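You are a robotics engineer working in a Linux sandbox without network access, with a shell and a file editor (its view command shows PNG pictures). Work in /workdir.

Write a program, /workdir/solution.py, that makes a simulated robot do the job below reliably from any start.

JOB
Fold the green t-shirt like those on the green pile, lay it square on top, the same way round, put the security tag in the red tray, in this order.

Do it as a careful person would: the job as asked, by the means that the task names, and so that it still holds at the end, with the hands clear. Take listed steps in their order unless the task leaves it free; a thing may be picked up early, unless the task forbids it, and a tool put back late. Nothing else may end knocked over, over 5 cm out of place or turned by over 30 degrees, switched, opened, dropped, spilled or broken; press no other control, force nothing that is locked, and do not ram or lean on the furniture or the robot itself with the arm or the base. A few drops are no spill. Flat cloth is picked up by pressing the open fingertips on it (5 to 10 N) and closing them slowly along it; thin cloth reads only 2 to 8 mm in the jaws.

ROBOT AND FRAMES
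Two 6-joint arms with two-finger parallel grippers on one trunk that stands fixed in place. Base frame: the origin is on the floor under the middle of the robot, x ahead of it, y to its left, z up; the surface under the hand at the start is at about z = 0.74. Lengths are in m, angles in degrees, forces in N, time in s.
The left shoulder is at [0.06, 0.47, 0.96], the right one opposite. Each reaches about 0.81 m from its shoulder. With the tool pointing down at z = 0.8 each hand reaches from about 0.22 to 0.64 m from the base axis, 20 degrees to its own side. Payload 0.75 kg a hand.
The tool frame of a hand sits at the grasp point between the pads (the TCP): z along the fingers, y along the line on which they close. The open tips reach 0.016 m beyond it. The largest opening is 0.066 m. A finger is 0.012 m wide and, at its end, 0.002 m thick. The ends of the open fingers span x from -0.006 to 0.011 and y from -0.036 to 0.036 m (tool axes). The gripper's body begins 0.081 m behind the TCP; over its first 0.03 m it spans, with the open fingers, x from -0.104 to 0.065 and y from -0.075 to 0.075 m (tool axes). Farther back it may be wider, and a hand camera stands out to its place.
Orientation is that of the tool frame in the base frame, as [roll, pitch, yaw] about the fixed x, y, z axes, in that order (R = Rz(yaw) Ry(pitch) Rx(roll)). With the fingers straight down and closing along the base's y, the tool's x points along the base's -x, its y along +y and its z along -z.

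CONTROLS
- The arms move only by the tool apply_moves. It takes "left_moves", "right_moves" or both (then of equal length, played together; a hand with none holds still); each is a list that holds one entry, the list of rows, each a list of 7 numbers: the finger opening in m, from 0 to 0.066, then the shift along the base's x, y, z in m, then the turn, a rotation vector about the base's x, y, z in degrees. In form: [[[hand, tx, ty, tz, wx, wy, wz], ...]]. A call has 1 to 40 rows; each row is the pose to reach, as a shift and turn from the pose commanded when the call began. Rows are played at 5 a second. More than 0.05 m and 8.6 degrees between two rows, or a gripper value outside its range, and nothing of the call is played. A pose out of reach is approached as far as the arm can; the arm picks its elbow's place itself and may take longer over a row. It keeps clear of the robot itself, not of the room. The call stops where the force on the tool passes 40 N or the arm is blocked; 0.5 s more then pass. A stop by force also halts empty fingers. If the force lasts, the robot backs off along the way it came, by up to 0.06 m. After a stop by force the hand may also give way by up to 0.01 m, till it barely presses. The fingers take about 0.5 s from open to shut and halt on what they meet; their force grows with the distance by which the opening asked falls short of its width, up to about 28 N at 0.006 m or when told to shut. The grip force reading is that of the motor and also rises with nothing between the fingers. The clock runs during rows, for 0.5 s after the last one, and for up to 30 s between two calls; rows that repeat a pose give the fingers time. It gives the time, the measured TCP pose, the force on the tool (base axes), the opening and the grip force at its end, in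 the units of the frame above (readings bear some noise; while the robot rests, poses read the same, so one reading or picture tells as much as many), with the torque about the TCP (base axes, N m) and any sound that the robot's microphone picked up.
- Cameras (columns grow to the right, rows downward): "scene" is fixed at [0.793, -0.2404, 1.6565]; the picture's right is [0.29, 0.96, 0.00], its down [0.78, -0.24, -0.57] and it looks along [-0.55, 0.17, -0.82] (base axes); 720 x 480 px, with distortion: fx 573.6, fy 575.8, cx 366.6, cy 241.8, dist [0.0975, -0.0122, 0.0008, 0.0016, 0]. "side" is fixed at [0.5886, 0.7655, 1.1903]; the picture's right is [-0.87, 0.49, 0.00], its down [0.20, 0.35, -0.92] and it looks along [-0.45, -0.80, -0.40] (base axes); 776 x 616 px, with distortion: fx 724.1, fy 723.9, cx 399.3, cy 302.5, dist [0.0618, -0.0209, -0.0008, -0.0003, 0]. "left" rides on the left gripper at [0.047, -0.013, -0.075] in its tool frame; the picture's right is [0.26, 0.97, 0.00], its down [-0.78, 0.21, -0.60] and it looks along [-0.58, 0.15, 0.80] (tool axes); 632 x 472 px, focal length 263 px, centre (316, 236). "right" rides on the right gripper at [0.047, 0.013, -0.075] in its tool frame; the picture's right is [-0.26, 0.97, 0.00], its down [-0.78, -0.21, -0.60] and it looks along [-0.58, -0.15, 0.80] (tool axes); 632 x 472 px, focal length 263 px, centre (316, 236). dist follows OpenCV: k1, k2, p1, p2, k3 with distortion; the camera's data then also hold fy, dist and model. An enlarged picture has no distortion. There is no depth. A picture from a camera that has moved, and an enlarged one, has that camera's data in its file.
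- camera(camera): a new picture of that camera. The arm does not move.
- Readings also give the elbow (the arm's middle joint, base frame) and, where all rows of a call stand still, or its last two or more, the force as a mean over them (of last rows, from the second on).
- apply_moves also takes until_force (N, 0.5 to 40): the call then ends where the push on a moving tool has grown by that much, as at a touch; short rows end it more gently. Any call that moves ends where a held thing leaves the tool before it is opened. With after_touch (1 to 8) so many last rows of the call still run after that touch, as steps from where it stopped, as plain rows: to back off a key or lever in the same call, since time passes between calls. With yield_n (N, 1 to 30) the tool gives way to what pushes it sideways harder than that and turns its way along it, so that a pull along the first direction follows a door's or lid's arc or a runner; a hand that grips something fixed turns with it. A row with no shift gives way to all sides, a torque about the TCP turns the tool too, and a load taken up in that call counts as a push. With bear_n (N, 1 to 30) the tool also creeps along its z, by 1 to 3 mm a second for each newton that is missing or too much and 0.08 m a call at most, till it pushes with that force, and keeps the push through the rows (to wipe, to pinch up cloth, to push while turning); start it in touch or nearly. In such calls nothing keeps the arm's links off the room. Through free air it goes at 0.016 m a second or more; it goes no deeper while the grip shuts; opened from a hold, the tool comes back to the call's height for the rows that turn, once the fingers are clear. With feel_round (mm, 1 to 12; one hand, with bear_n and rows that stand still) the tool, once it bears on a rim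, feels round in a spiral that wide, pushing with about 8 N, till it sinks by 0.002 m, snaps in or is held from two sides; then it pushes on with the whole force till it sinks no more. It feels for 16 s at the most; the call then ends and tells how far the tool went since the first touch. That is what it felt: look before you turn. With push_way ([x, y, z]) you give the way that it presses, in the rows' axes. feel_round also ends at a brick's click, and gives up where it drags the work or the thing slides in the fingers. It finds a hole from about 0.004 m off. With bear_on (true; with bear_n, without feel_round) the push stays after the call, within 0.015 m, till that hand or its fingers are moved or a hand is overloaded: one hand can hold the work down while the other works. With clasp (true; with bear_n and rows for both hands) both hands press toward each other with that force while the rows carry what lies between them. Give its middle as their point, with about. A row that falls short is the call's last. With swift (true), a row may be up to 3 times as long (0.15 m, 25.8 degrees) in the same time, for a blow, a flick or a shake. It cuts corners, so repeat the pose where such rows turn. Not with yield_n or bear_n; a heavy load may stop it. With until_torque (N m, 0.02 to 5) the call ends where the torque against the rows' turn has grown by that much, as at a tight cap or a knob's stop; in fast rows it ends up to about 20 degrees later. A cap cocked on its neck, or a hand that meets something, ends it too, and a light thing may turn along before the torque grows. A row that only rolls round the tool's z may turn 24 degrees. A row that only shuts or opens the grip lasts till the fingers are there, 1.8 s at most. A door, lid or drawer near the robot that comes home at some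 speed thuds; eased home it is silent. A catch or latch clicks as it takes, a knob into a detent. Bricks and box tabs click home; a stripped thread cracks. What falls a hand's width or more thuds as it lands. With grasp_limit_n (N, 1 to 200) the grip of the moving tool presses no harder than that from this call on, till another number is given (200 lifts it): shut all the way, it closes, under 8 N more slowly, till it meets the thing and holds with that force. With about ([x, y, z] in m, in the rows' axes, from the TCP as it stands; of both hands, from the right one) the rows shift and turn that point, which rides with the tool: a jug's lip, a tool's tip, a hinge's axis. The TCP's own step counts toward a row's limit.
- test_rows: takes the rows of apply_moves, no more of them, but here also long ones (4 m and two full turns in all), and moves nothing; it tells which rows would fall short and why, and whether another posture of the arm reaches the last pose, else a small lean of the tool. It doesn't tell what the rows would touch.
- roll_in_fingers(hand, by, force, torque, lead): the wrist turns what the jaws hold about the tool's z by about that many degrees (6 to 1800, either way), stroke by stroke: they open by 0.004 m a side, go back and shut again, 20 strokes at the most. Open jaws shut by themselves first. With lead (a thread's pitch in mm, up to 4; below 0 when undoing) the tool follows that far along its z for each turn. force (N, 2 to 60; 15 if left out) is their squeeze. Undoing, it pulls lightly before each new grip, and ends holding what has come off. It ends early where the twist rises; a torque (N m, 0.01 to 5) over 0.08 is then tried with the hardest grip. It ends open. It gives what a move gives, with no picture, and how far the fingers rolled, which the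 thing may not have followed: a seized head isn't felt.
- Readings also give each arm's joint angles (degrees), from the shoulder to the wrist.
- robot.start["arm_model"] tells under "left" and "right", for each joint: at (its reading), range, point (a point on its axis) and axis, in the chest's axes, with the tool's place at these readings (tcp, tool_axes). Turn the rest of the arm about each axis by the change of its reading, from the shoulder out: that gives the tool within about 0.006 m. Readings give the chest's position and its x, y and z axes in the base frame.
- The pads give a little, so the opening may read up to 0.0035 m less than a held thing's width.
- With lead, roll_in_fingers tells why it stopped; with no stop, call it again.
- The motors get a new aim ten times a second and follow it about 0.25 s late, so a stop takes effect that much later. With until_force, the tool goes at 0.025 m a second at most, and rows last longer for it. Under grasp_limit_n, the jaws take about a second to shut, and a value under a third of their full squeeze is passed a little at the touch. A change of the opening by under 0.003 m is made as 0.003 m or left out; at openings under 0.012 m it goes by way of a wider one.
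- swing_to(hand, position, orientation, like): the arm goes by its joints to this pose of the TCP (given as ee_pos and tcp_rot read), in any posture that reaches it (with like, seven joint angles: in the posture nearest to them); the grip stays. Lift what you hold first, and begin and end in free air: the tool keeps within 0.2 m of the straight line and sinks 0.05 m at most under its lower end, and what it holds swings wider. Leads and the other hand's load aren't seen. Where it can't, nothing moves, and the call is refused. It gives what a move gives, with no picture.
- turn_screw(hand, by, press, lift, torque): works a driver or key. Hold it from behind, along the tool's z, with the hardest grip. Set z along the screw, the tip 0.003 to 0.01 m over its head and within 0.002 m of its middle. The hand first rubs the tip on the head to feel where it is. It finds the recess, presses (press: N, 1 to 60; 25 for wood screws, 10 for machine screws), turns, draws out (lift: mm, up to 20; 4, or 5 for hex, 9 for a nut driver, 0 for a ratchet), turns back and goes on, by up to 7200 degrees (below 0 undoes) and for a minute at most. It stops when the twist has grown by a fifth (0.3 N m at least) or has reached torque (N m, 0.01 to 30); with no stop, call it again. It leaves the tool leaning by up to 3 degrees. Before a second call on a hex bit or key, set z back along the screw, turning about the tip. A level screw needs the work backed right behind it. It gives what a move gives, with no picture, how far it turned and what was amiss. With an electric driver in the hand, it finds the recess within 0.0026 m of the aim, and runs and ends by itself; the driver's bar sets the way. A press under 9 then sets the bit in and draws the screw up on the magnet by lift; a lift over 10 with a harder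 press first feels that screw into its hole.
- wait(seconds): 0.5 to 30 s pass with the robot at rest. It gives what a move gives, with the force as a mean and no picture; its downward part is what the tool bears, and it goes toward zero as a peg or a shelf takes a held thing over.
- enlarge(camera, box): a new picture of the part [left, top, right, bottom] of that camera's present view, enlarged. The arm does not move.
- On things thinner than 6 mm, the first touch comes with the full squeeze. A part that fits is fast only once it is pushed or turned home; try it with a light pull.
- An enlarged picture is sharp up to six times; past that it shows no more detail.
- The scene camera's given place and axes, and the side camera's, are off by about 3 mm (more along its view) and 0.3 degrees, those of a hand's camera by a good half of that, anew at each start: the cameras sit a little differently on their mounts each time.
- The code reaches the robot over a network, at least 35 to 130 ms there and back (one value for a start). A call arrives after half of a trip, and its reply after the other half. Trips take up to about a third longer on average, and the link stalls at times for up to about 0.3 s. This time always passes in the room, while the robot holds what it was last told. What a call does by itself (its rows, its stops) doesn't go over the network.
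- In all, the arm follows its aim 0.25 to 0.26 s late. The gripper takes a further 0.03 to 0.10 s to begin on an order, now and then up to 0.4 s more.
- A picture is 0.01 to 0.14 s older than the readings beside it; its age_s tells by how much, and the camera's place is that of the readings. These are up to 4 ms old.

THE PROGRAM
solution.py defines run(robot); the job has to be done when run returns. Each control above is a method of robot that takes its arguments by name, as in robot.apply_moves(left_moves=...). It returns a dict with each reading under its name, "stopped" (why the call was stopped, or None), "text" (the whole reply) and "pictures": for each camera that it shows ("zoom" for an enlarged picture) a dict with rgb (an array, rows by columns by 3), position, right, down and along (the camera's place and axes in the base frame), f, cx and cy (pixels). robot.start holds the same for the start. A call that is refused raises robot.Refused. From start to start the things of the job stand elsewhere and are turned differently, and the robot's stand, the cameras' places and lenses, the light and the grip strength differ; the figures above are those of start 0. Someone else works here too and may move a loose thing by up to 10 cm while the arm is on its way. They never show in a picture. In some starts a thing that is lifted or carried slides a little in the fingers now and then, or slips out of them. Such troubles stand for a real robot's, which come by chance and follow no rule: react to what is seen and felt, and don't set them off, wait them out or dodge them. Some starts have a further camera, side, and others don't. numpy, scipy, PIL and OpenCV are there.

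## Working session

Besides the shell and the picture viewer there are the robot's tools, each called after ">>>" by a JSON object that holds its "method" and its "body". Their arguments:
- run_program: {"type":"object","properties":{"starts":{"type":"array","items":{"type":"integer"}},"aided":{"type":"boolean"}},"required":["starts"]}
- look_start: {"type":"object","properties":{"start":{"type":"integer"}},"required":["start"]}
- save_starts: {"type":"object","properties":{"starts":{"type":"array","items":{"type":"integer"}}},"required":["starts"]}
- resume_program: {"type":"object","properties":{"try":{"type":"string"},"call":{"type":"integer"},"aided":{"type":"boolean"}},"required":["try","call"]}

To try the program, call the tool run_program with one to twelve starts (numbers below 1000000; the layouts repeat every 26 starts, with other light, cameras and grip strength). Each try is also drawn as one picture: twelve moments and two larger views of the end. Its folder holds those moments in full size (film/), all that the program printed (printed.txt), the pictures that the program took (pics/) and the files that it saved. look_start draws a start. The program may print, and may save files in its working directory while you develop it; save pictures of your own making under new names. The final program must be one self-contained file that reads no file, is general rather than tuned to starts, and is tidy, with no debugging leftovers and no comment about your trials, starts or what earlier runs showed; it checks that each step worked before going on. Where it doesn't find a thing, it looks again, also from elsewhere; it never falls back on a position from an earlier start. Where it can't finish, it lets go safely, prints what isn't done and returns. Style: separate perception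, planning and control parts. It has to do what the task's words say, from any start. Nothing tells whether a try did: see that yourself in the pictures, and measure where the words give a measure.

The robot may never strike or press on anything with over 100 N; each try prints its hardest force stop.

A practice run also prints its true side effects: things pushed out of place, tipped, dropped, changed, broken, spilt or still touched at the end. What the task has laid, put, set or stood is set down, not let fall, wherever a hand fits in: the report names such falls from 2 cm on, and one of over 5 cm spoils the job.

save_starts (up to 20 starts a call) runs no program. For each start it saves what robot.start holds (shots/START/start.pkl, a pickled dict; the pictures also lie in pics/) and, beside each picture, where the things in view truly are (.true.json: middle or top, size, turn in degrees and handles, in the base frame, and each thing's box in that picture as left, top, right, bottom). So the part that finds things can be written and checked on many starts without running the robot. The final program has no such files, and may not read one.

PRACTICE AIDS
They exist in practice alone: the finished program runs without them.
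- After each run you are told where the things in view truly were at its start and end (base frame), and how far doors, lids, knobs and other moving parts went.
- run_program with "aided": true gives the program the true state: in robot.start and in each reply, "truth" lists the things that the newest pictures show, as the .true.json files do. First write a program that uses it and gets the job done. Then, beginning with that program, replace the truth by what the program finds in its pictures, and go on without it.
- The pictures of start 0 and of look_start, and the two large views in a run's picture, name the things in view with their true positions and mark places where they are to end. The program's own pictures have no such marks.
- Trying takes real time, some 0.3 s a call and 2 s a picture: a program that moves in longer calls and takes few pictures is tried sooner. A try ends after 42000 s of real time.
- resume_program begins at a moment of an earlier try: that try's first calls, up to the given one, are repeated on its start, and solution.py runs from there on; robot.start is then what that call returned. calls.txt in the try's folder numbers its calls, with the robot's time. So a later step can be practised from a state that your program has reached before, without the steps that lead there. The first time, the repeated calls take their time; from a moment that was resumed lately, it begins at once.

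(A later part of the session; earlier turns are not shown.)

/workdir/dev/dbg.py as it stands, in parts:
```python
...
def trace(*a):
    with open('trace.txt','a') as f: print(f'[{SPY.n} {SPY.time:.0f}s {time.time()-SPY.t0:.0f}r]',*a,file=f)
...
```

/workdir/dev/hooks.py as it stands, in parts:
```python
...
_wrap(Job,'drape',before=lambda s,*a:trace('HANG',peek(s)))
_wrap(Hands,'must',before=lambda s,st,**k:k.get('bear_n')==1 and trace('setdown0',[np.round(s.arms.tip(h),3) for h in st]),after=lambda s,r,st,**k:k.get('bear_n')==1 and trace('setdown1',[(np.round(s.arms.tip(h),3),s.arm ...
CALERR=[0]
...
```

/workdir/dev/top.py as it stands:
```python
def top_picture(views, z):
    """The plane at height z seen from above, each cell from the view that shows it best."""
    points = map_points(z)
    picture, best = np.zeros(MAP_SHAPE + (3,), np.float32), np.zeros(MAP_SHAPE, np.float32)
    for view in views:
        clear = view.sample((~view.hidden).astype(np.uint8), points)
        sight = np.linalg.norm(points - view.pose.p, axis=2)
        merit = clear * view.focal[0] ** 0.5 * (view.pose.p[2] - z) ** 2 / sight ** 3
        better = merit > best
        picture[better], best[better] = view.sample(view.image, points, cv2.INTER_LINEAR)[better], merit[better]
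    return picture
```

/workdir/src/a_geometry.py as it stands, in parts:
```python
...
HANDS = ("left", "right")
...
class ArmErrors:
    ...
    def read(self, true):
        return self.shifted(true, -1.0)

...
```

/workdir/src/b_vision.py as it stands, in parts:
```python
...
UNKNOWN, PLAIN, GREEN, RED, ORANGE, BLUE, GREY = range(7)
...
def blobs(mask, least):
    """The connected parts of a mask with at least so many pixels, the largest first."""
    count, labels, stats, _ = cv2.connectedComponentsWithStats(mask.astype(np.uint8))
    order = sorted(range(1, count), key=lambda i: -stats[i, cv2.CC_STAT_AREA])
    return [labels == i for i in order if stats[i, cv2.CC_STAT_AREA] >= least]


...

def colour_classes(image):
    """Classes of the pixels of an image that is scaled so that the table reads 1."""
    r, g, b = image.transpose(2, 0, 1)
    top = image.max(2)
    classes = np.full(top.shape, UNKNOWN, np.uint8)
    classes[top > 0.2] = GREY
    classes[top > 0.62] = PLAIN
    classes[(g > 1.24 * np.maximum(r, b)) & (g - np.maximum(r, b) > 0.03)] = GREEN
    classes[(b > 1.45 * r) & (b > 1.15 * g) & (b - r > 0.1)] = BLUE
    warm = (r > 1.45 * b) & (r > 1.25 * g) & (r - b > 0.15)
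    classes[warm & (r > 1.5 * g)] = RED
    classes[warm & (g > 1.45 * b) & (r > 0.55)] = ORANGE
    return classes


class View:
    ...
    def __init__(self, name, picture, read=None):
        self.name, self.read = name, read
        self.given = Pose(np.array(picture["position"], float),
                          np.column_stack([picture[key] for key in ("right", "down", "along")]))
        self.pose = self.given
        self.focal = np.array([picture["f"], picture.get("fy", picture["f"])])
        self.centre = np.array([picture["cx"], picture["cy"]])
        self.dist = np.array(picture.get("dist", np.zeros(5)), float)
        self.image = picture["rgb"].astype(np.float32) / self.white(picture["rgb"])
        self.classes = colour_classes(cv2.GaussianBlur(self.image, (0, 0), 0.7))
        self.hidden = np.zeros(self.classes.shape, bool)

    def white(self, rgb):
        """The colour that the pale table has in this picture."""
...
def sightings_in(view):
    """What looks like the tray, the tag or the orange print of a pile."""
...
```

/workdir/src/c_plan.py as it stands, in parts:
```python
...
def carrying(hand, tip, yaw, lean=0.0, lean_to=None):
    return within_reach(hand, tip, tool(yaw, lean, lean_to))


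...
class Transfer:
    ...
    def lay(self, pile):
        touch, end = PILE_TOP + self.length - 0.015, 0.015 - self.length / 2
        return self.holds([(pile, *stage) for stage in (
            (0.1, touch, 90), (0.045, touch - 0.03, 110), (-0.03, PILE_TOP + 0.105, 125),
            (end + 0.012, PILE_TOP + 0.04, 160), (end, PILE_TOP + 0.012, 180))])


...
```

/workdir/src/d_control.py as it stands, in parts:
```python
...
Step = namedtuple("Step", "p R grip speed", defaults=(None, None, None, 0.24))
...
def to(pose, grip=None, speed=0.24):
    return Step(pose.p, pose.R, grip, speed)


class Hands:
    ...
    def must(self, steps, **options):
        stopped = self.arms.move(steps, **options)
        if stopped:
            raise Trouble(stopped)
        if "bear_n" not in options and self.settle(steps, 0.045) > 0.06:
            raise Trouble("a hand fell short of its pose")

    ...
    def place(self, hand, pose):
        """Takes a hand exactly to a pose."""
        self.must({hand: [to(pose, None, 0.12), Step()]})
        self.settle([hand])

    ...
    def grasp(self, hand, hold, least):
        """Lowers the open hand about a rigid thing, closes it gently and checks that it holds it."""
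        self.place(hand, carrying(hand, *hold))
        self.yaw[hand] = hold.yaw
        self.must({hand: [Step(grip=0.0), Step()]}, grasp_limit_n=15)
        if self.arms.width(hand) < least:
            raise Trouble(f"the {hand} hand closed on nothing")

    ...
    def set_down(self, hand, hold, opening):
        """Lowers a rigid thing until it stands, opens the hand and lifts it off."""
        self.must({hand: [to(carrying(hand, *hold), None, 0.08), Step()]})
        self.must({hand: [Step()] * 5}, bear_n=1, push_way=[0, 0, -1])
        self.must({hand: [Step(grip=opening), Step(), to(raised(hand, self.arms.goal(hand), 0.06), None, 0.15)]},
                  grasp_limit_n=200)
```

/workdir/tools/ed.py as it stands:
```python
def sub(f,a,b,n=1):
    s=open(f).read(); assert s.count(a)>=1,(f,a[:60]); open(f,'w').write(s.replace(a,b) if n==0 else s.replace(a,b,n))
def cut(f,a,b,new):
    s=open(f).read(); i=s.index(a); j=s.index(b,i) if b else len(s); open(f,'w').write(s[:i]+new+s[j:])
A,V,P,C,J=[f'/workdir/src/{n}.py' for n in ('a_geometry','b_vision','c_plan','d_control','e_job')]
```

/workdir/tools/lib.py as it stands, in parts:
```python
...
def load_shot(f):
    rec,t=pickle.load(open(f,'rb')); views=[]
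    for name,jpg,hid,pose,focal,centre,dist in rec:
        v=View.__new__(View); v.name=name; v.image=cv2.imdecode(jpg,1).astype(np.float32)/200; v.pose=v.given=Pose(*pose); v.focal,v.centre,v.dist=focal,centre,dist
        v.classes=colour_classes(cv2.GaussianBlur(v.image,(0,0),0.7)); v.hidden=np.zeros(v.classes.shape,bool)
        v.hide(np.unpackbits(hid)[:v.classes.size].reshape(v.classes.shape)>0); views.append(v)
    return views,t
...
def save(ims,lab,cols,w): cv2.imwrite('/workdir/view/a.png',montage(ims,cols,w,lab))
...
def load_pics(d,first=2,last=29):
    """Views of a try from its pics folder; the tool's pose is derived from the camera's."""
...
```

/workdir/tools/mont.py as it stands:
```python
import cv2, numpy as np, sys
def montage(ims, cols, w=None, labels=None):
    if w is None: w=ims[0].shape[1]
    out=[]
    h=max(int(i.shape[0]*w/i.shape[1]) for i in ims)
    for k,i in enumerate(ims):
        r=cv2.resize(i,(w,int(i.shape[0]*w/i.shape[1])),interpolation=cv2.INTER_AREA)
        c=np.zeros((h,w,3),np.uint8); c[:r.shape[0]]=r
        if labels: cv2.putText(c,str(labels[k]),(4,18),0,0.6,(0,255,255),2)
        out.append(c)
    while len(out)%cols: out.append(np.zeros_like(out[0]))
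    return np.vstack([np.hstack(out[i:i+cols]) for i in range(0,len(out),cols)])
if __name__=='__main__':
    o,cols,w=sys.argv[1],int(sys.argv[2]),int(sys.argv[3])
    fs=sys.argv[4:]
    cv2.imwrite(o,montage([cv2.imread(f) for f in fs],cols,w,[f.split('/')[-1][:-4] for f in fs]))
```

```bash
cd /workdir && python3 - <<'E'
exec(open('tools/lib.py').read())
d='runs/028_start183/pics/'
fs=['260_right','262_right','264_right','266_right','278_left','279_right']
save([cv2.imread(d+f+'.png') for f in fs],fs,3,520)
E
```

```text
(no output)
```

View /workdir/view/a.png

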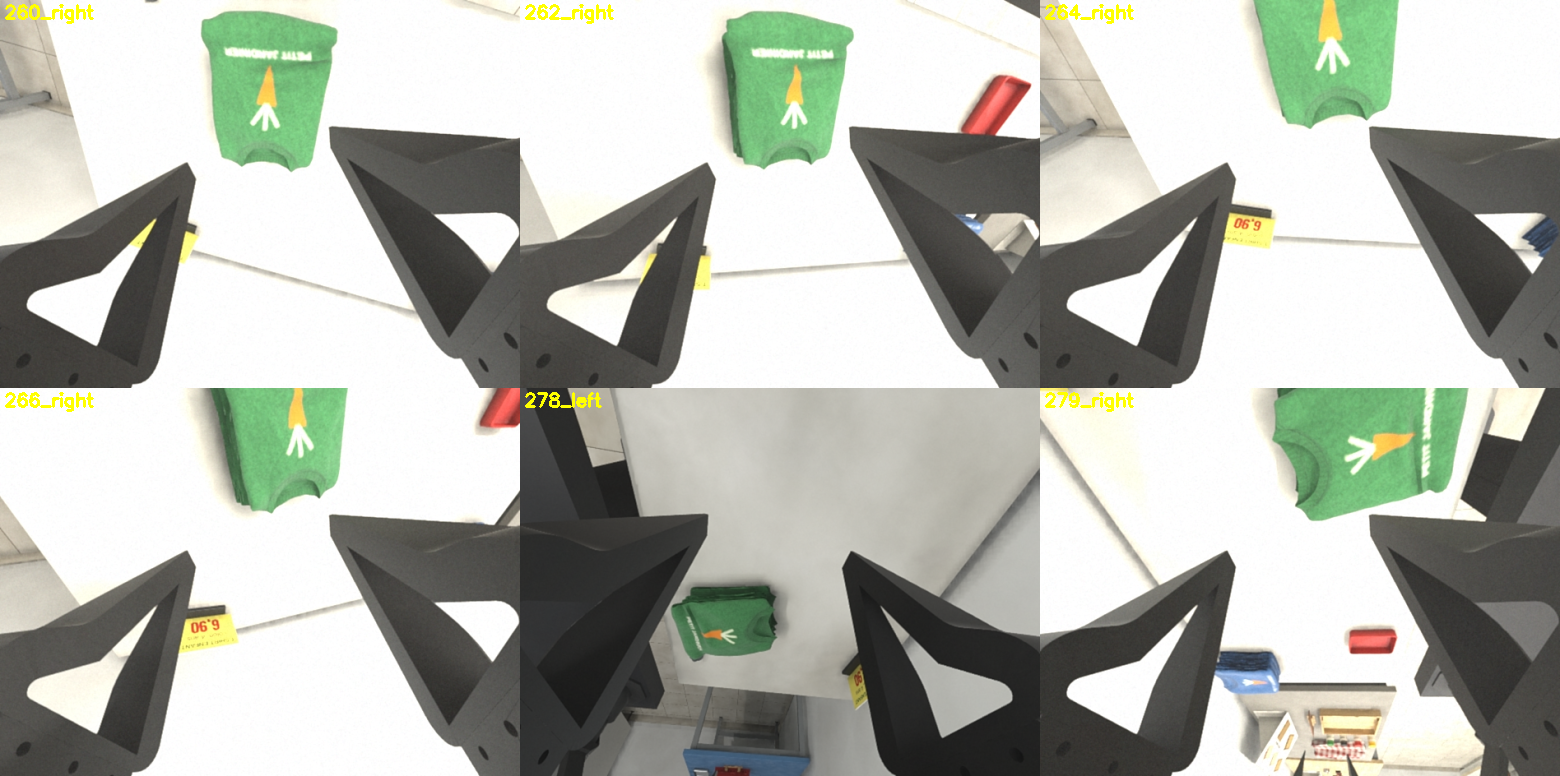

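```bash
cd /workdir && python3 - <<'E'
exec(open('tools/lib.py').read())
vs=load_pics('runs/028_start183',244,266)
for v in vs:
    if v.name!='right': continue
    rgb=cv2.imread(f'runs/028_start183/pics/{v.n:03d}_right.png')[:,:,::-1]
    r,g,b=v.image.transpose(2,0,1)
    m=(r>1.45*b)&(r>g*1.05)&(g>1.3*b)&(r>0.55)
    out=[]
    for bl in blobs(m,50)[:3]:
        out.append((bl.sum(),np.median(rgb[bl],0),(v.classes[bl]==ORANGE).mean().round(2)))
    print(v.n,v.white(rgb),out,[s.kind for s in sightings_in(v)])
E
```

```text
244 [256. 256. 256.] [(np.int64(627), array([253., 196.,  86.]), np.float64(0.62)), (np.int64(78), array([243., 227., 115.]), np.float64(0.0))] ['green print']
246 [256. 256. 256.] [(np.int64(607), array([252., 191.,  82.]), np.float64(0.68)), (np.int64(100), array([237., 222., 109.]), np.float64(0.0))] ['tray', 'green print']
249 [255. 255. 250.] [] []
260 [256. 256. 256.] [(np.int64(641), array([253., 208.,  89.]), np.float64(0.21))] []
262 [256. 256. 256.] [(np.int64(535), array([253., 213.,  94.]), np.float64(0.08)), (np.int64(70), array([237.5, 221.5, 117.5]), np.float64(0.0)), (np.int64(50), array([244., 227., 113.]), np.float64(0.0))] ['tray']
264 [256. 256. 256.] [(np.int64(918), array([254., 219.,  90.]), np.float64(0.0)), (np.int64(573), array([239., 186., 102.]), np.float64(0.51))] []
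266 [256. 256. 256.] [(np.int64(671), array([254., 214.,  94.]), np.float64(0.04)), (np.int64(634), array([236.5, 182. ,  98. ]), np.float64(0.51))] []
```

```bash
cd /workdir && cat > tools/expo.py <<'E'
exec(open('/workdir/tools/lib.py').read())
seen={}
for d in sorted(glob.glob('runs/0*_start*')):
    st=int(d.split('start')[1])
    if st in seen: continue
    res={}
    for cam in HANDS:
        fs=sorted(glob.glob(d+f'/pics/*_{cam}.png'))
        if len(fs)<10: continue
        G=[];O=[]
        for f in fs[::max(1,len(fs)//10)]:
            im=cv2.imread(f)[::2,::2,::-1].astype(np.float32); r,g,b=im.transpose(2,0,1)
            m=(g>1.3*np.maximum(r,b))&(g>20)
            if m.sum()>1500: G.append(np.median(g[m]))
        if G: res[cam]=(np.median(G),max(G),min(G))
    if res: seen[st]=res
rows=sorted([(v[1],v[0],v[2],st,c) for st,r in seen.items() for c,v in r.items()])
print(len(rows)); print([tuple(int(x) if not isinstance(x,str) else x[0] for x in r) for r in rows[-14:]]); print([tuple(int(x) if not isinstance(x,str) else x[0] for x in r) for r in rows[:8]])
E
time python3 tools/expo.py
```

```text
144
[(161, 143, 139, 187, 'r'), (161, 150, 133, 87, 'l'), (161, 150, 130, 130, 'l'), (161, 151, 139, 182, 'r'), (162, 146, 135, 87, 'r'), (162, 149, 141, 78, 'r'), (162, 152, 110, 185, 'r'), (163, 141, 134, 124, 'l'), (163, 145, 108, 176, 'l'), (165, 152, 142, 202, 'l'), (166, 163, 144, 163, 'l'), (167, 142, 132, 124, 'r'), (172, 154, 142, 163, 'r'), (193, 181, 168, 183, 'r')]
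[(106, 100, 88, 126, 'l'), (107, 98, 90, 123, 'l'), (109, 100, 95, 169, 'l'), (110, 102, 91, 138, 'l'), (112, 101, 95, 138, 'r'), (112, 105, 97, 60, 'l'), (113, 108, 85, 193, 'l'), (114, 106, 98, 118, 'r')]
real	0m24.596s
user	0m15.456s
sys	0m1.306s
```

```bash
cd /workdir && python3 tools/onpile.py 028 ends 225 && for s in 184 186 187 190 192 193 194 198 202; do echo == $s; grep -E "JUDGE (drape|square)" runs/028_start$s/trace.txt | sed -E 's/.*JUDGE (\w+) pile \[([^]]*)\] corners (.*) neck (.*) own.*top ([0-9.]*).*/\1 \3 n\4 \5/' | tr -d ' ' | tr '\n' ' '; echo; done
```

```text
== 184
drape[[-104,93],[-106,-86],[107,-91],[120,78]]n[120,-12]0.844 square[[-103,93],[-104,-86],[131,-59],[120,87]]n[121,-3]0.842 square[[-103,93],[-104,-86],[109,-82],[120,87]]n[121,-3]0.842 
== 186
drape[[-100,102],[-96,-88],[102,-74],[105,95]]n[105,26]0.841 square[[-99,101],[-102,-89],[98,-88],[106,80]]n[104,11]0.841 square[[-100,101],[-103,-89],[95,-90],[107,76]]n[101,7]0.841 
== 187
drape[[-105,95],[-117,-82],[94,-106],[115,82]]n[114,-8]0.842 square[[-106,95],[-114,-80],[95,-103],[117,84]]n[116,-5]0.84 square[[-106,95],[-114,-80],[95,-103],[117,84]]n[116,-5]0.84 
== 190
drape[[-89,93],[-125,-68],[104,-75],[113,85]]n[102,-19]0.851 square[[-90,95],[-121,-69],[73,-93],[117,89]]n[103,-9]0.853 square[[-90,95],[-121,-69],[106,-64],[117,90]]n[103,-9]0.853 
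== 192
drape[[-113,97],[-114,-74],[98,-71],[102,98]]n[108,18]0.842 square[[-113,96],[-118,-74],[92,-87],[101,90]]n[105,1]0.842 square[[-113,96],[-118,-74],[92,-88],[102,87]]n[104,-2]0.842 
== 193
drape[[-138,94],[-127,-72],[86,-93],[102,83]]n[103,-5]0.848 square[[-138,93],[-128,-72],[86,-92],[102,84]]n[104,-4]0.848 
== 194
drape[[-118,97],[-133,-74],[112,-77],[108,92]]n[116,-8]0.853 square[[-120,98],[-133,-74],[113,-74],[108,93]]n[116,-6]0.848 square[[-120,98],[-133,-74],[112,-74],[108,93]]n[116,-6]0.848 
== 198
drape[[-112,98],[-135,-72],[83,-101],[107,78]]n[102,-12]0.848 square[[-111,98],[-131,-75],[83,-100],[109,79]]n[104,-10]0.848 
== 202
drape[[-122,101],[-115,-73],[100,-100],[106,98]]n[115,18]0.841 square[[-121,101],[-116,-74],[98,-102],[101,101]]n[116,13]0.842 square[[-121,101],[-116,-74],[98,-103],[102,98]]n[114,12]0.842 
```

View /workdir/view/a.png

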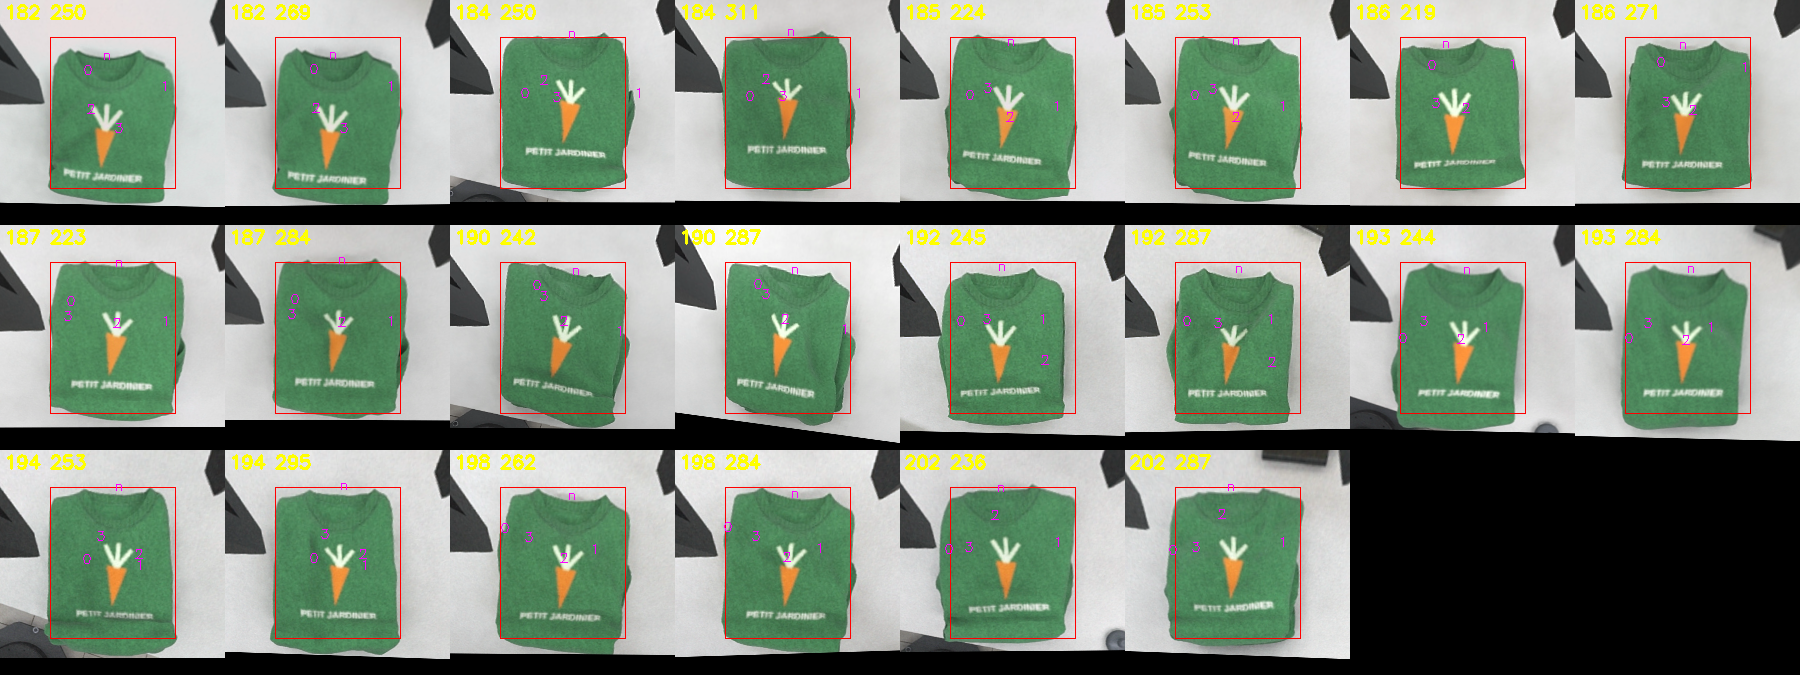

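```bash
cd /workdir && cat tools/corn.py | head -30; cat tools/judge.py; python3 tools/corn.py 026 | tail -14;  python3 tools/corn.py 028 | tail -14; grep -h -E "setdown|grasped" runs/028_start185/trace.txt | cut -c1-200; cat runs/028_start185/printed.txt | tail -5
```

```text
"""corn.py RUN: hem corners (u,v mm) in the strip, at the half pinch, in the package, hanging, laid"""
import sys,re,glob,ast,numpy as np
def sf(p,f):
    c,s=np.cos(np.radians(f[2])),np.sin(np.radians(f[2])); d=np.array(p[:2])-f[:2]; return np.round(1000*np.array([c*d[0]+s*d[1],-s*d[0]+c*d[1]])).astype(int)
fl=lambda s:np.array(s.split(),float)
for d in sorted(glob.glob(f'/workdir/runs/{sys.argv[1]}_*'),key=lambda d:int(d.split('start')[-1])):
    T=open(d+'/trace.txt').read().replace('\n      own',' own')
    if '== drape' not in T: continue
    own=lambda t,k,i=-1:[ast.literal_eval(x) for x in re.findall(r'\] '+k+r'.* own (\[.*?\]) (\[.*?\])',t)[i]]
    a=T.rsplit('== half',1)[0]; f=fl(re.findall(r'strip \[(.*?)\]',T)[-1]); o=[sf(p,f) for p in own(a,'seen')]
    b=T.split('== drape')[0]; g=fl(re.findall(r'box \[(.*?)\]',b)[-1]); q=[sf(p,g) for p in own(b,'seen')]; size=fl(re.findall(r'box \[.*?\] \[(.*?)\]',b)[-1])
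    h=ast.literal_eval(re.search(r'HANG (\{.*\})',T)[1]); m=re.search(r'JUDGE drape.* neck (\[.*?\]) own (\[\[.*?\]\])',T); l=ast.literal_eval(m[2])
    s=lambda v:','.join(str(x) for x in v)
    print(d.split('start')[-1],'strip',s(o[0]),s(o[1]),'pack',s((1000*size).astype(int)),s(q[0]),s(q[1]),'hands',*map(s,h['hands']),'hang',s(h['own'][0]),s(h['own'][1]),'n',s(h['neck']),'laid',s(l[0]),s(l[1]),'n',m[1])
"""judge.py RUN [v]: per start the last JUDGE line"""
import sys,re,glob,ast,numpy as np
for d in sorted(glob.glob(f'/workdir/runs/{sys.argv[1]}_*'),key=lambda d:int(d.split('start')[-1])):
    T=open(d+'/trace.txt').read(); s=d.split('start')[-1]; v=re.findall(r'variant (.*)',T)
    J=re.findall(r'JUDGE (\w+) pile \[[^\]]*\] corners (\[\[.*?\]\]) neck (\[.*?\]) own (\[\[.*?\]\]) top ([\d.]+)',T)
    if not J: print(s,v,'no judge'); continue
    c,n,o=[np.array(ast.literal_eval(x)) for x in J[-1][1:4]]
    S=re.findall(r'STACK (.*)',T)
    print(s,*v,'x',c[:,0].min(),c[:,0].max(),'y',c[:,1].min(),c[:,1].max(),'neck',n,'own',o.tolist(),'top',J[-1][4],'sq',T.count('JUDGE square'))
    if len(sys.argv)>2:
        print('    corners',c.tolist(),re.sub(r' +',' ',S[0]))
        for l in re.findall(r'HANG (.*)',T)[-3:]: print('    ',re.sub(r' +',' ',l).replace(', ',','))
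157 strip -411,-5 -414,38 pack 225,174 -69,-9 -33,-26 hands 150,72,216 156,-74,233 hang 142,10,39 151,-98,93 n 182,-34,17 laid 56,22 -38,-100 n [98, -30]
163 strip -403,-6 -411,14 pack 216,182 -77,0 -81,-12 hands 151,66,208 154,-75,213 hang 136,4,29 144,-32,51 n 170,-15,4 laid 57,28 43,-23 n [105, -10]
165 strip -425,-83 -419,17 pack 232,169 -70,67 -52,-54 hands 152,68,226 155,-71,232 hang 142,65,63 128,-39,73 n 162,10,16 laid 36,75 6,-53 n [112, 4]
169 strip -389,-20 -420,12 pack 233,178 -47,49 -81,-20 hands 152,72,234 156,-72,226 hang 155,46,80 132,-65,52 n 172,-3,17 laid 19,60 35,-58 n [112, -15]
170 strip -426,-11 -417,26 pack 230,175 -80,-3 -76,-60 hands 151,72,226 156,-72,229 hang 133,34,53 134,-53,67 n 170,18,10 laid 35,47 6,-73 n [109, 1]
171 strip -387,-4 -423,44 pack 221,177 -75,8 -70,-28 hands 151,72,215 154,-72,213 hang 139,24,45 135,-60,49 n 161,15,3 laid 54,26 45,-71 n [113, 2]
175 strip -417,-10 -403,2 pack 225,171 -66,-3 -61,-40 hands 150,69,221 156,-67,219 hang 133,10,55 129,-46,83 n 180,3,9 laid 55,28 2,-62 n [111, -3]
176 strip -414,-45 -425,76 pack 222,175 -73,24 -87,-61 hands 150,72,221 156,-72,222 hang 129,43,66 122,-68,57 n 157,-8,12 laid 26,70 27,-96 n [105, 0]
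177 strip -427,-21 -440,25 pack 223,175 -77,-1 -75,-43 hands 153,72,215 158,-69,222 hang 121,16,50 140,-46,60 n 149,8,5 laid 53,32 31,-55 n [106, 16]
180 strip -433,-37 -418,34 pack 222,172 -90,26 -67,-43 hands 153,67,222 154,-73,224 hang 140,46,30 144,-45,64 n 167,-11,7 laid 49,75 13,-55 n [111, 0]
181 strip -403,-13 -431,14 pack 212,177 -87,-11 -86,-34 hands 152,71,205 157,-73,213 hang 142,40,21 146,-48,41 n 170,2,7 laid 70,62 37,-46 n [102, -5]
182 strip -436,-45 -431,62 pack 215,176 -99,17 -85,-62 hands 151,66,205 157,-68,219 hang 141,21,27 127,-74,46 n 156,3,12 laid 64,39 39,-78 n [88, 11]
[39 57s 108r] grasped left [0.372 0.152 0.751] 0.0034
[44 64s 114r] setdown0 [array([0.342, 0.415, 0.768])]
[45 65s 115r] setdown1 [(array([0.341, 0.415, 0.766]), 0.0034)]
[57 82s 130r] grasped right [ 0.328 -0.41   0.743] 0.0446
[61 88s 136r] setdown0 [array([ 0.293, -0.626,  0.752])]
[62 90s 137r] setdown1 [(array([ 0.293, -0.627,  0.751]), 0.0446)]
[258 442s 3696r] grasped left [0.343 0.415 0.753] 0.0034
[263 449s 3701r] setdown0 [array([0.377, 0.154, 0.756])]
[264 450s 3703r] setdown1 [(array([0.378, 0.153, 0.754]), 0.0034)]
[296 490s 3738r] grasped right [ 0.324 -0.689  0.744] 0.0445
[300 502s 3748r] setdown0 [array([ 0.313, -0.024,  0.754])]
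[301 504s 3749r] setdown1 [(array([ 0.313, -0.024,  0.751]), 0.0445)]
[324 529s 3772r] grasped left [ 0.317 -0.026  0.741] 0.0445
[328 535s 3776r] setdown0 [array([0.367, 0.1  , 0.77 ])]
[329 537s 3777r] setdown1 [(array([0.367, 0.1  , 0.768]), 0.0445)]Traceback (most recent call last):
  File "/workdir/tools/corn.py", line 12, in <module>
    h=ast.literal_eval(re.search(r'HANG (\{.*\})',T)[1]); m=re.search(r'JUDGE drape.* neck (\[.*?\]) own (\[\[.*?\]\])',T); l=ast.literal_eval(m[2])
                                                                                                                                               ~^^^
TypeError: 'NoneType' object is not subscriptable
```

```bash
cd /workdir && grep -E "^\[(3[0-9]|4[0-9]|5[0-2]|31[0-9]|32[0-9]|33[0-9]|34[0-9]) " runs/028_start185/trace.txt | cut -c1-230; ls runs/028_start185/film; for r in 026 028; do grep -h -A1 -E "grasped|setdown1" runs/${r}_*/trace.txt | grep -E "grasped|setdown1" | python3 -c "
import sys,re
g=None;o=[]
for l in sys.stdin:
    if 'grasped' in l: g=re.findall(r'-?\d\.\d+',l); h=l.split('grasped ')[1][0]
    elif g:
        s=re.findall(r'-?\d\.\d+',l); o.append((h+('T' if float(g[3])<0.02 else 'g'),round(1000*(float(s[2])-float(g[2])))))
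for k in ('lT','lg','rg'): print(k,sorted(v for a,v in o if a==k))
"; done
```

```text
[33 36s 55r] pile [ 0.506 -0.589 14.   ] 0.796
[33 36s 55r]   true [('securi', [0.325, -0.407, 0.751], 148.0), ('folded', [0.504, -0.589, 0.792], -76.0), ('folded', [0.51, -0.592, 0.771], -74.0), ('folded', [0.514, -0.583, 0.75], -77.0), ('red tr', [0.354, 0.108, 0.755], -111.
[33 36s 59r] calfit 0.29
[33 36s 70r] found tray [  0.358   0.108 -20.814]
[33 36s 70r]   true [('securi', [0.325, -0.407, 0.751], 148.0), ('folded', [0.504, -0.589, 0.792], -76.0), ('folded', [0.51, -0.592, 0.771], -74.0), ('folded', [0.514, -0.583, 0.75], -77.0), ('red tr', [0.354, 0.108, 0.755], -111.
[33 36s 76r] found tag [ 0.33  -0.409  6.294]
[33 36s 76r]   true [('securi', [0.325, -0.407, 0.751], 148.0), ('folded', [0.504, -0.589, 0.792], -76.0), ('folded', [0.51, -0.592, 0.771], -74.0), ('folded', [0.514, -0.583, 0.75], -77.0), ('red tr', [0.354, 0.108, 0.755], -111.
[33 36s 96r] seen l[0.33  0.399 1.064] w65.9/0 Fz3.4 r[ 0.456 -0.656  1.096] w65.9/0 Fz-6.6 
[33 36s 96r] cal 0.29 edges 0.236 0.444 place [0.7   0.015 0.   ] pile [ 0.506 -0.589 14.   ] tray [  0.358   0.108 -20.814] tag [ 0.33  -0.409  6.294]
[33 36s 96r] == tray
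[35 50s 104r] approached tray [  0.358   0.107 -20.444]
[39 57s 108r] grasped left [0.372 0.152 0.751] 0.0034
[44 64s 114r] setdown0 [array([0.342, 0.415, 0.768])]
[45 65s 115r] setdown1 [(array([0.341, 0.415, 0.766]), 0.0034)]
[50 73s 122r] found tray [0.344 0.368 0.763]
[50 73s 122r]   true [('securi', [0.325, -0.407, 0.751], 148.0), ('red tr', [0.341, 0.369, 0.755], -90.0), ('folded', [0.504, -0.589, 0.792], -76.0), ('folded', [0.51, -0.592, 0.771], -74.0), ('folded', [0.514, -0.583, 0.75], -77.
[50 73s 122r] dock [ 0.412 -0.18  14.   ]
[50 73s 123r] == tag
[314 516s 3762r] found tag [ 0.316 -0.029  3.204]
[314 516s 3762r]   true [('securi', [0.311, -0.028, 0.751], 149.0), ('red tr', [0.358, 0.109, 0.755], -111.0)]
[314 516s 3762r] == tag
[320 524s 3768r] approached tag [ 0.316 -0.028  6.458]
[324 529s 3772r] grasped left [ 0.317 -0.026  0.741] 0.0445
[328 535s 3776r] setdown0 [array([0.367, 0.1  , 0.77 ])]
[329 537s 3777r] setdown1 [(array([0.367, 0.1  , 0.768]), 0.0445)]
[336 544s 3784r] found tray [  0.364   0.107 -19.718]
[336 544s 3784r]   true [('securi', [0.361, 0.1, 0.755], 149.0), ('red tr', [0.358, 0.109, 0.755], -111.0)]
[342 548s 3788r] found tag [ 0.367  0.098 16.2  ]
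[342 548s 3788r]   true [('securi', [0.361, 0.1, 0.755], 149.0), ('red tr', [0.358, 0.109, 0.755], -111.0)]
00_0s.png
01_23s.png
02_63s.png
03_82s.png
04_113s.png
05_142s.png
06_188s.png
07_244s.png
08_308s.png
09_357s.png
10_445s.png
11_553s.png
lT [0, 2, 3, 4, 5, 5, 5, 5, 6, 6, 7, 8, 10, 10, 10, 11, 11, 13, 13, 13, 14, 15, 15]
lg [16, 19, 21, 21, 22, 22, 23, 23, 24, 24, 25]
rg [2, 2, 2, 2, 3, 3, 4, 4, 4, 5, 7, 7, 10, 10, 10, 13, 13, 14, 14, 16, 18]
lT [1, 2, 2, 2, 3, 3, 4, 4, 6, 6, 6, 7, 8, 8, 10, 11, 13, 14, 15, 17]
lg [16, 18, 18, 21, 22, 22, 23, 24, 25, 25, 27]
rg [3, 3, 3, 4, 4, 4, 4, 6, 6, 7, 7, 8, 9, 10, 10, 12, 13, 13, 13, 16, 19, 19]
```

```bash
cd /workdir && cat > tools/laystat.py <<'E'
import sys,re,glob,ast,numpy as np
R=[]
for d in sum([sorted(glob.glob(f'/workdir/runs/{r}_*')) for r in sys.argv[1].split(',')],[]):
    T=open(d+'/trace.txt').read(); m=re.search(r'JUDGE drape pile \[([^\]]*)\] corners (\[\[.*?\]\]) neck (\[.*?\])',T)
    if not m: continue
    f=np.array(m[1].split(),float); c=np.array(ast.literal_eval(m[2])); n=ast.literal_eval(m[3]); xs=np.sort(c[:,0])
    a=T.split('JUDGE drape')[0]; est=np.array(re.findall(r'\] pile \[([^\]]*)\]',a.split('HANG')[0])[-1].split(),float)
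    car=re.findall(r'carried l\[([^\]]*)\].* r\[([^\]]*)\]',a)[-1]; h=np.array([x.split() for x in car],float)
    u=np.array([np.cos(np.radians(f[2])),np.sin(np.radians(f[2]))]); size=float(re.findall(r'box \[.*?\] \[(\S+)',a)[-1])
    S=re.search(r'STACK \[(.*?)\] collar (\S+) over \[(.*?)\]',T)
    r=[xs[0],xs[1],n[0],1000*(est[:2]-f[:2])@u,*(1000*(h[:,:2]-est[:2])@u),*(1000*(h[:,2]-0.802)),1000*size,1000*float(S[1].split()[0]),*(1000*np.array(S[3].split(),float))]
    R.append(r); print(d.split('start')[1],np.round(r).astype(int))
print('crease lo,hi neck  est-err  hands u  z  size  topx  over far,l,near,r'); print(np.round(np.mean(R,0)),np.round(np.std(R,0)))
E
python3 tools/laystat.py 026,028
```

```text
157 [-146  -93   98   -4  -80  -99   18   38  225    9   -4   -6   25   14]
163 [-111  -99  105   -7  -82  -88   40   21  216   15   -3   -3    8    2]
165 [-117 -111  112    4  -86  -93   21   21  232   20    1    0   12   -2]
169 [-117 -108  112   -3  -95  -89   39   22  233   23   -1    0   11    9]
170 [-121 -115  109    5  -89  -94   33   35  230   17   -2    0   22    3]
171 [-110 -109  113   -6  -83  -84   25   22  221   19    0   -1   11    6]
175 [-113 -104  111    1  -85  -86   24   31  225   21    2   -6   17    3]
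176 [-119 -111  105    4  -83  -89   24   22  222   13   -3    6   18   13]
177 [-117 -113  106   13  -83  -93   32   33  223   13   -4    2   17   -7]
180 [-112 -108  111    0  -83  -91   34   27  222   21   -3    6   17    2]
181 [-115  -99  102   -2  -79  -92   35   37  212   15    1    2    8   -3]
182 [-130 -110   88   -1  -79  -92   38   33  214   -1  -19   -1   21    5]
184 [-106 -104  120    4  -90  -89   31   23  227   31    2    0    8   21]
185 [-126 -109  109    4  -82  -97   34   31  228   23    0    8   21    3]
186 [-100  -96  105   -1  -82  -85   38   21  218   19   -1    7    1    4]
187 [-117 -105  114    1  -84  -93   40   22  227   24    0    3   11   15]
190 [-125  -89  102    2  -74  -94   25   34  218   13   -3   -1   22    9]
192 [-114 -113  108   -6  -88  -92   38   23  228   17   -4   16   13    3]
193 [-138 -127  103    2  -88  -86   30   29  226   10   -4   10   27    0]
194 [-133 -118  116   -3  -89  -95   36   32  232   21    0   19   23    1]
198 [-135 -112  102   -1  -81  -89   18   23  218   13   -1    5   22   11]
202 [-122 -115  115    4  -91  -94   29   21  228   21    0   18   10    3]
crease lo,hi neck  est-err  hands u  z  size  topx  over far,l,near,r
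[-120. -108.  108.    0.  -84.  -91.   31.   27.  224.   17.   -2.    4.
   16.    5.] [11.  8.  7.  4.  5.  4.  7.  6.  6.  6.  4.  7.  7.  6.]
```

```bash
cd /workdir && grep -h -B12 "left the tool" runs/0*/trace.txt | grep -E "==|left the tool" | grep -B1 "left the tool" | grep == | sed 's/.*== //' | sort | uniq -c; python3 - <<'E'
import glob,re
for d in sorted(glob.glob('/workdir/runs/0*_start*')):
    try: T=open(d+'/trace.txt').read()
    except: continue
    for m in re.finditer(r'left the tool|holds no cloth|lost what it held',T):
        st=re.findall(r'== (\w+)',T[:m.start()])
        print(d.split('/')[-1],st[-1:],m[0][:8],end='; ')
E
grep -E "^\[(21[5-9]|22[0-9]|23[0-5]) " runs/028_start182/trace.txt | cut -c1-170
```

```text
      1 back
      5 drape
      2 flat
      3 tag
      5 tray
013_start12 ['tag'] left the; 013_start21 ['tag'] left the; 017_start8 [] left the; 019_start0 ['tag'] lost wha; 019_start0 ['tag'] lost wha; 019_start34 ['tag'] lost wha; 019_start34 ['tag'] lost wha; 019_start35 ['tag'] lost wha; 019_start35 ['tag'] lost wha; 020_start38 ['flat'] left the; 020_start38 ['flat'] left the; 020_start38 ['back'] left the; 020_start41 ['flat'] left the; 020_start41 ['flat'] left the; 020_start41 ['flat'] left the; 020_start41 ['tray'] left the; 020_start48 ['drape'] left the; 022_start94 ['drape'] left the; 023_start117 ['drape'] left the; 023_start117 ['tag'] left the; 023_start117 ['tag'] left the; 023_start123 ['tray'] left the; 023_start123 ['tray'] left the; 023_start125 ['drape'] left the; 024_start132 ['tray'] left the; 024_start132 ['tray'] left the; 028_start182 ['drape'] left the; 028_start184 ['tray'] left the; 028_start184 ['tray'] left the; 028_start184 ['tray'] left the; 028_start184 ['tray'] left the; [216 369s 3557r] pile [ 0.413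 -0.214 12.   ] 0.796
[216 369s 3557r]   true [('securi', [0.296, -0.492, 0.751], 12.0), ('folded', [0.414, -0.216, 0.792], -77.0), ('red tr', [0.336, 0.394, 0.755], -90.0), ('folded', [0.421,
[216 369s 3557r] box [  0.389   0.146 -40.   ] [0.215 0.176]
[219 374s 3561r] pinch left [0.505 0.139 0.74 ] -130 25 right [0.418 0.037 0.74 ] 50 25
[222 379s 3676r] STOP apply_moves stopped in row 5 (right hand): the held thing left the tool; the commanded pose is now the measured one
[222 379s 3676r] missed l[0.505 0.139 0.753] w11.8/5 Fz3.0 r[0.418 0.043 0.749] w13.1/3 Fz2.5 
[223 381s 3743r] pinched False l[0.503 0.139 0.838] w43.8/0 Fz-3.7 r[0.418 0.041 0.834] w44.5/0 Fz-5.8 
[230 387s 3749r] seen l[0.396 0.336 1.116] w65.9/0 Fz4.2 r[ 0.397 -0.036  1.099] w65.9/0 Fz8.6 
[230 387s 3749r] box [  0.392   0.152 -42.   ] [0.214 0.173]
[233 390s 3753r] pinch left [0.503 0.142 0.74 ] -132 25 right [0.419 0.038 0.74 ] 48 25
```

```bash
cd /workdir && for d in 020_start38 020_start41 020_start48 022_start94 023_start117 023_start125 028_start184; do echo "== $d"; grep -B1 -m1 "left the tool" runs/$d/trace.txt | cut -c1-130; done; cat src/a_geometry.py
```

```text
== 020_start38
      own [0.363, -0.155, 0.742] [0.416, 0.14, 0.741] [0.387, 0.2, 0.741] [0.375, -0.17, 0.741] neck [0.467, -0.006, 0.743] open 0
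[149 265s 1513r] STOP apply_moves stopped in row 4 (left hand): the held thing left the tool; the commanded pose is now the measur
== 020_start41
[136 218s 1030r] pinch left [0.304 0.154 0.74 ] -89 5 right [ 0.314 -0.122  0.74 ] 91 5
[138 226s 1091r] STOP apply_moves stopped in row 5 (right hand): the held thing left the tool; the commanded pose is now the measu
== 020_start48
[153 257s 1285r] pinch left [0.496 0.156 0.74 ] -122 25 right [0.416 0.048 0.74 ] 58 25
[155 261s 1323r] STOP apply_moves stopped in row 5 (right hand): the held thing left the tool; the commanded pose is now the measu
== 022_start94
[205 353s 1641r] pinch left [0.494 0.134 0.74 ] -135 25 right [0.397 0.026 0.74 ] 45 25
[207 357s 1689r] STOP apply_moves stopped in row 5 (left hand): the held thing left the tool; the commanded pose is now the measur
== 023_start117
[187 319s 1589r] pinch left [0.506 0.142 0.74 ] -129 25 right [0.409 0.034 0.74 ] 51 25
[189 323s 1627r] STOP apply_moves stopped in row 5 (right hand): the held thing left the tool; the commanded pose is now the measu
== 023_start125
[209 370s 1966r] pinch left [0.5   0.157 0.74 ] -120 25 right [0.428 0.034 0.74 ] 60 25
[211 375s 2049r] STOP apply_moves stopped in row 5 (left hand): the held thing left the tool; the commanded pose is now the measur
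== 028_start184
[40 59s 134r] grasped left [0.468 0.185 0.752] 0.0034
[44 64s 139r] STOP apply_moves stopped in row 6 (left hand): the held thing left the tool; the commanded pose is now the measured 
"""Fold the green t-shirt, lay it on the green pile, put the security tag in the red tray."""
import re
from collections import namedtuple
from itertools import product

import cv2
import numpy as np
from scipy import ndimage
from scipy.optimize import least_squares, minimize
from scipy.spatial.transform import Rotation

# ======================================================================
# Geometry and kinematics
# ======================================================================

HANDS = ("left", "right")
SIDE = {"left": 1.0, "right": -1.0}
OTHER = {"left": "right", "right": "left"}
SHOULDER = {hand: np.array([0.06, 0.47 * SIDE[hand], 0.96]) for hand in HANDS}
UPPER_ARM, FOREARM, WRIST = 0.30594, 0.3, 0.2
UPPER_ARM_BEND = 11.31
JOINT_LOW = np.array([-170.0, -100.0, 14.0, -170.0, -100.0, -170.0])
JOINT_HIGH = np.array([170.0, 68.0, 170.0, 170.0, 122.0, 170.0])
FINGERS_DOWN = np.diag([-1.0, 1.0, -1.0])
TIP = 0.016                 # the fingertips reach this far beyond the TCP
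OPEN = 0.066
TABLE_Z = 0.74
UP = np.array([0.0, 0.0, 1.0])

Pose = namedtuple("Pose", "p R")


class Trouble(Exception):
    """A step did not work."""


def rot_z(degrees):
    c, s = np.cos(np.radians(degrees)), np.sin(np.radians(degrees))
    return np.array([[c, -s, 0.0], [s, c, 0.0], [0.0, 0.0, 1.0]])


def rot_y(degrees):
    c, s = np.cos(np.radians(degrees)), np.sin(np.radians(degrees))
    return np.array([[c, 0.0, s], [0.0, 1.0, 0.0], [-s, 0.0, c]])


def turn_matrix(vector):
    """The rotation of a rotation vector in degrees."""
    return cv2.Rodrigues(np.radians(np.asarray(vector, float)))[0]


def turn_vector(matrix):
    return Rotation.from_matrix(matrix).as_rotvec(degrees=True)


def wrap(degrees):
    return (degrees + 180.0) % 360.0 - 180.0


def bearing(vector):
    return np.degrees(np.arctan2(vector[1], vector[0]))


def direction(degrees):
    return np.array([np.cos(np.radians(degrees)), np.sin(np.radians(degrees))])


def unit(vector):
    return vector / (np.linalg.norm(vector) + 1e-12)


def across(vector):
    """The plane vector a quarter turn to the left."""
    return np.array([-vector[1], vector[0]])


def distance(a, b):
    return float(np.linalg.norm(np.asarray(a) - np.asarray(b)))


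def at(xy, z):
    return np.array([xy[0], xy[1], z], float)


def placed(points, frame):
    """Plane points given in a frame (x, y, yaw), in the base frame."""
    return np.asarray(points, float) @ rot_z(frame[2])[:2, :2].T + np.asarray(frame[:2])


def seen_from(points, frame):
    """Plane points given in the base frame, in a frame (x, y, yaw)."""
    return (np.asarray(points, float) - np.asarray(frame[:2])) @ rot_z(frame[2])[:2, :2]


def frame_in(frame, base):
    """A frame as it is seen from another."""
    return np.r_[seen_from(frame[:2], base), wrap(frame[2] - base[2])]


def frame_from(offset, base):
    """The frame that lies at an offset from another."""
    return np.r_[placed(offset[:2], base), wrap(base[2] + offset[2])]


def near_to(frame, other, reach, angle):
    return distance(frame[:2], other[:2]) < reach and abs(wrap(frame[2] - other[2])) < angle


def tool(yaw, lean=0.0, lean_to=None):
    """Fingers down, closing across the heading yaw, then leaning to point toward lean_to."""
    axis = at(-across(direction(yaw if lean_to is None else lean_to)), 0.0)
    return turn_matrix(axis * lean) @ rot_z(yaw) @ FINGERS_DOWN


def heading(hand, point):
    return bearing(np.asarray(point)[:2] - SHOULDER[hand][:2])


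def arm_points(hand, q):
    """Elbow and wrist centre at the joint angles q."""
    waist = rot_z(q[0])
    elbow = SHOULDER[hand] + UPPER_ARM * waist @ rot_y(q[1] + UPPER_ARM_BEND)[:, 2]
    return elbow, elbow + FOREARM * waist @ rot_y(q[1] + q[2])[:, 2]


def forward(hand, q):
    R = rot_z(q[0]) @ rot_y(q[1] + q[2]) @ rot_z(q[3]) @ rot_y(q[4]) @ rot_z(q[5])
    return Pose(arm_points(hand, q)[1] + WRIST * R[:, 2], R)


def inverse(hand, pose):
    """Joint angles with the elbow up and the forearm unflipped; too far a pose stretches the arm."""
    v = pose.p - WRIST * pose.R[:, 2] - SHOULDER[hand]
    out, span = np.hypot(v[0], v[1]), np.linalg.norm(v)
    cosine = (UPPER_ARM ** 2 + span ** 2 - FOREARM ** 2) / (2 * UPPER_ARM * span)
    upper = np.arctan2(out, v[2]) - np.arccos(np.clip(cosine, -1.0, 1.0))
    fore = np.degrees(np.arctan2(out - UPPER_ARM * np.sin(upper), v[2] - UPPER_ARM * np.cos(upper)))
    shoulder = np.degrees(upper) - UPPER_ARM_BEND
    W = (rot_z(bearing(v)) @ rot_y(fore)).T @ pose.R
    roll, spin = bearing(W[:2, 2]), bearing((-W[2, 0], W[2, 1]))
    pitch = np.degrees(np.arccos(np.clip(W[2, 2], -1.0, 1.0)))
    if abs(roll) > 110.0:
        roll, pitch, spin = wrap(roll + 180.0), -pitch, wrap(spin + 180.0)
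    return np.array([bearing(v), shoulder, fore - shoulder, roll, pitch, spin])


def leeway(hand, pose):
    """Degrees by which the arm stays inside its limits and off its stretched postures."""
    q = inverse(hand, pose)
    return min((q - JOINT_LOW).min(), (JOINT_HIGH - q).min(), q[4] - 8.0, 80.0 - abs(q[3]))


class ArmErrors:
    """The offsets between an arm's read and true joint angles, and of its camera on its mount."""

    def __init__(self, hand, values=None):
        self.hand = hand
        self.values = np.zeros(12) if values is None else np.asarray(values, float)

    def shifted(self, pose, sign, q=None):
        q = inverse(self.hand, pose) if q is None else q
        before, after = forward(self.hand, q), forward(self.hand, q + sign * self.values[:6])
        return Pose(pose.p + after.p - before.p, after.R @ before.R.T @ pose.R)

    def true(self, read, q=None):
        return self.shifted(read, 1.0, q)

    def read(self, true):
        return self.shifted(true, -1.0)

    def camera(self, read, camera, q=None):
        """The true pose of the camera whose pose was given beside the tool pose read."""
        true = self.true(read, q)
        offset = read.R.T @ (camera.p - read.p) + self.values[9:]
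        return Pose(true.p + true.R @ offset, true.R @ turn_matrix(self.values[6:9]) @ read.R.T @ camera.R)
```

```bash
cd /workdir && mkdir -p old/src028 && cp src/*.py old/src028/ && python3 - <<'E'
exec(open('/workdir/tools/ed.py').read())
sub(V,'''def colour_classes(image):
    """Classes of the pixels of an image that is scaled so that the table reads 1."""''','''def colour_classes(image, ceiling):
    """Classes of the pixels of an image that is scaled so that the table reads 1; red is overexposed above a ceiling."""''')
sub(V,'''    warm = (r > 1.45 * b) & (r > 1.25 * g) & (r - b > 0.15)
    classes[warm & (r > 1.5 * g)] = RED
    classes[warm & (g > 1.45 * b) & (r > 0.55)] = ORANGE
''','''    classes[(r > 1.5 * g) & (r > 1.45 * b) & (r - b > 0.15)] = RED
    classes[(r > np.minimum(1.25 * g, ceiling)) & (g > 1.45 * b) & (r > 0.55)] = ORANGE
''')
sub(V,'''        self.image = picture["rgb"].astype(np.float32) / self.white(picture["rgb"])
        self.classes = colour_classes(cv2.GaussianBlur(self.image, (0, 0), 0.7))
''','''        white = self.white(picture["rgb"])
        self.image = picture["rgb"].astype(np.float32) / white
        self.classes = colour_classes(cv2.GaussianBlur(self.image, (0, 0), 0.7), 249.0 / white[0])
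''')
sub('/workdir/tools/lib.py','colour_classes(cv2.GaussianBlur(v.image,(0,0),0.7))','colour_classes(cv2.GaussianBlur(v.image,(0,0),0.7),9)')
sub(C,'''        self.must({hand: [to(carrying(hand, *hold), None, 0.08), Step()]})
        self.must({hand: [Step()] * 5}, bear_n=1, push_way=[0, 0, -1])''','''        self.place(hand, carrying(hand, *hold))
        self.must({hand: [Step()] * 5}, bear_n=3, push_way=[0, 0, -1])''')
sub(P,'0.015 - self.length / 2','0.018 - self.length / 2')
sub(A,'OTHER = {"left": "right", "right": "left"}\n','')
E
sed -i "s/k.get('bear_n')==1/k.get('bear_n')==3/g" dev/hooks.py; grep -n "OTHER\|minimize" src/*.py dev/*.py tools/mock.py | cut -c1-120
python3 - <<'E'
exec(open('tools/lib.py').read())
vs=load_pics('runs/028_start183',2,270)
for v in vs:
    if v.name!='right': continue
    S=sightings_in(v)
    if v.n<80 or v.n>255:
        lv=[round(float(np.median(v.image[int(s.pixel[1])-4:int(s.pixel[1])+5,int(s.pixel[0])-4:int(s.pixel[0])+5].max(2))),2) for s in S if s.kind=='tag']
        print(v.n,[s.kind for s in S],lv,end=' | ')
E
```

```text
src/a_geometry.py:9:from scipy.optimize import least_squares, minimize
3 ['tray', 'tag'] [0.59] | 6 ['tray', 'green print'] [] | 10 ['tag', 'green print'] [0.48] | 13 ['green print'] [] | 18 ['tray', 'tag', 'green print'] [0.51] | 22 ['tag', 'green print'] [0.62] | 25 ['green print'] [] | 29 ['tray', 'tag'] [0.5] | 32 ['tray', 'tag', 'green print'] [0.5] | 35 ['green print'] [] | 37 ['green print'] [] | 60 ['tag', 'green print'] [0.48] | 63 ['tag', 'green print'] [0.45] | 77 ['tag', 'green print'] [0.48] | 79 ['tag'] [0.55] | 260 ['green print'] [] | 262 ['tray', 'green print'] [] | 264 [] [] | 266 [] [] | 268 [] [] | 
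```

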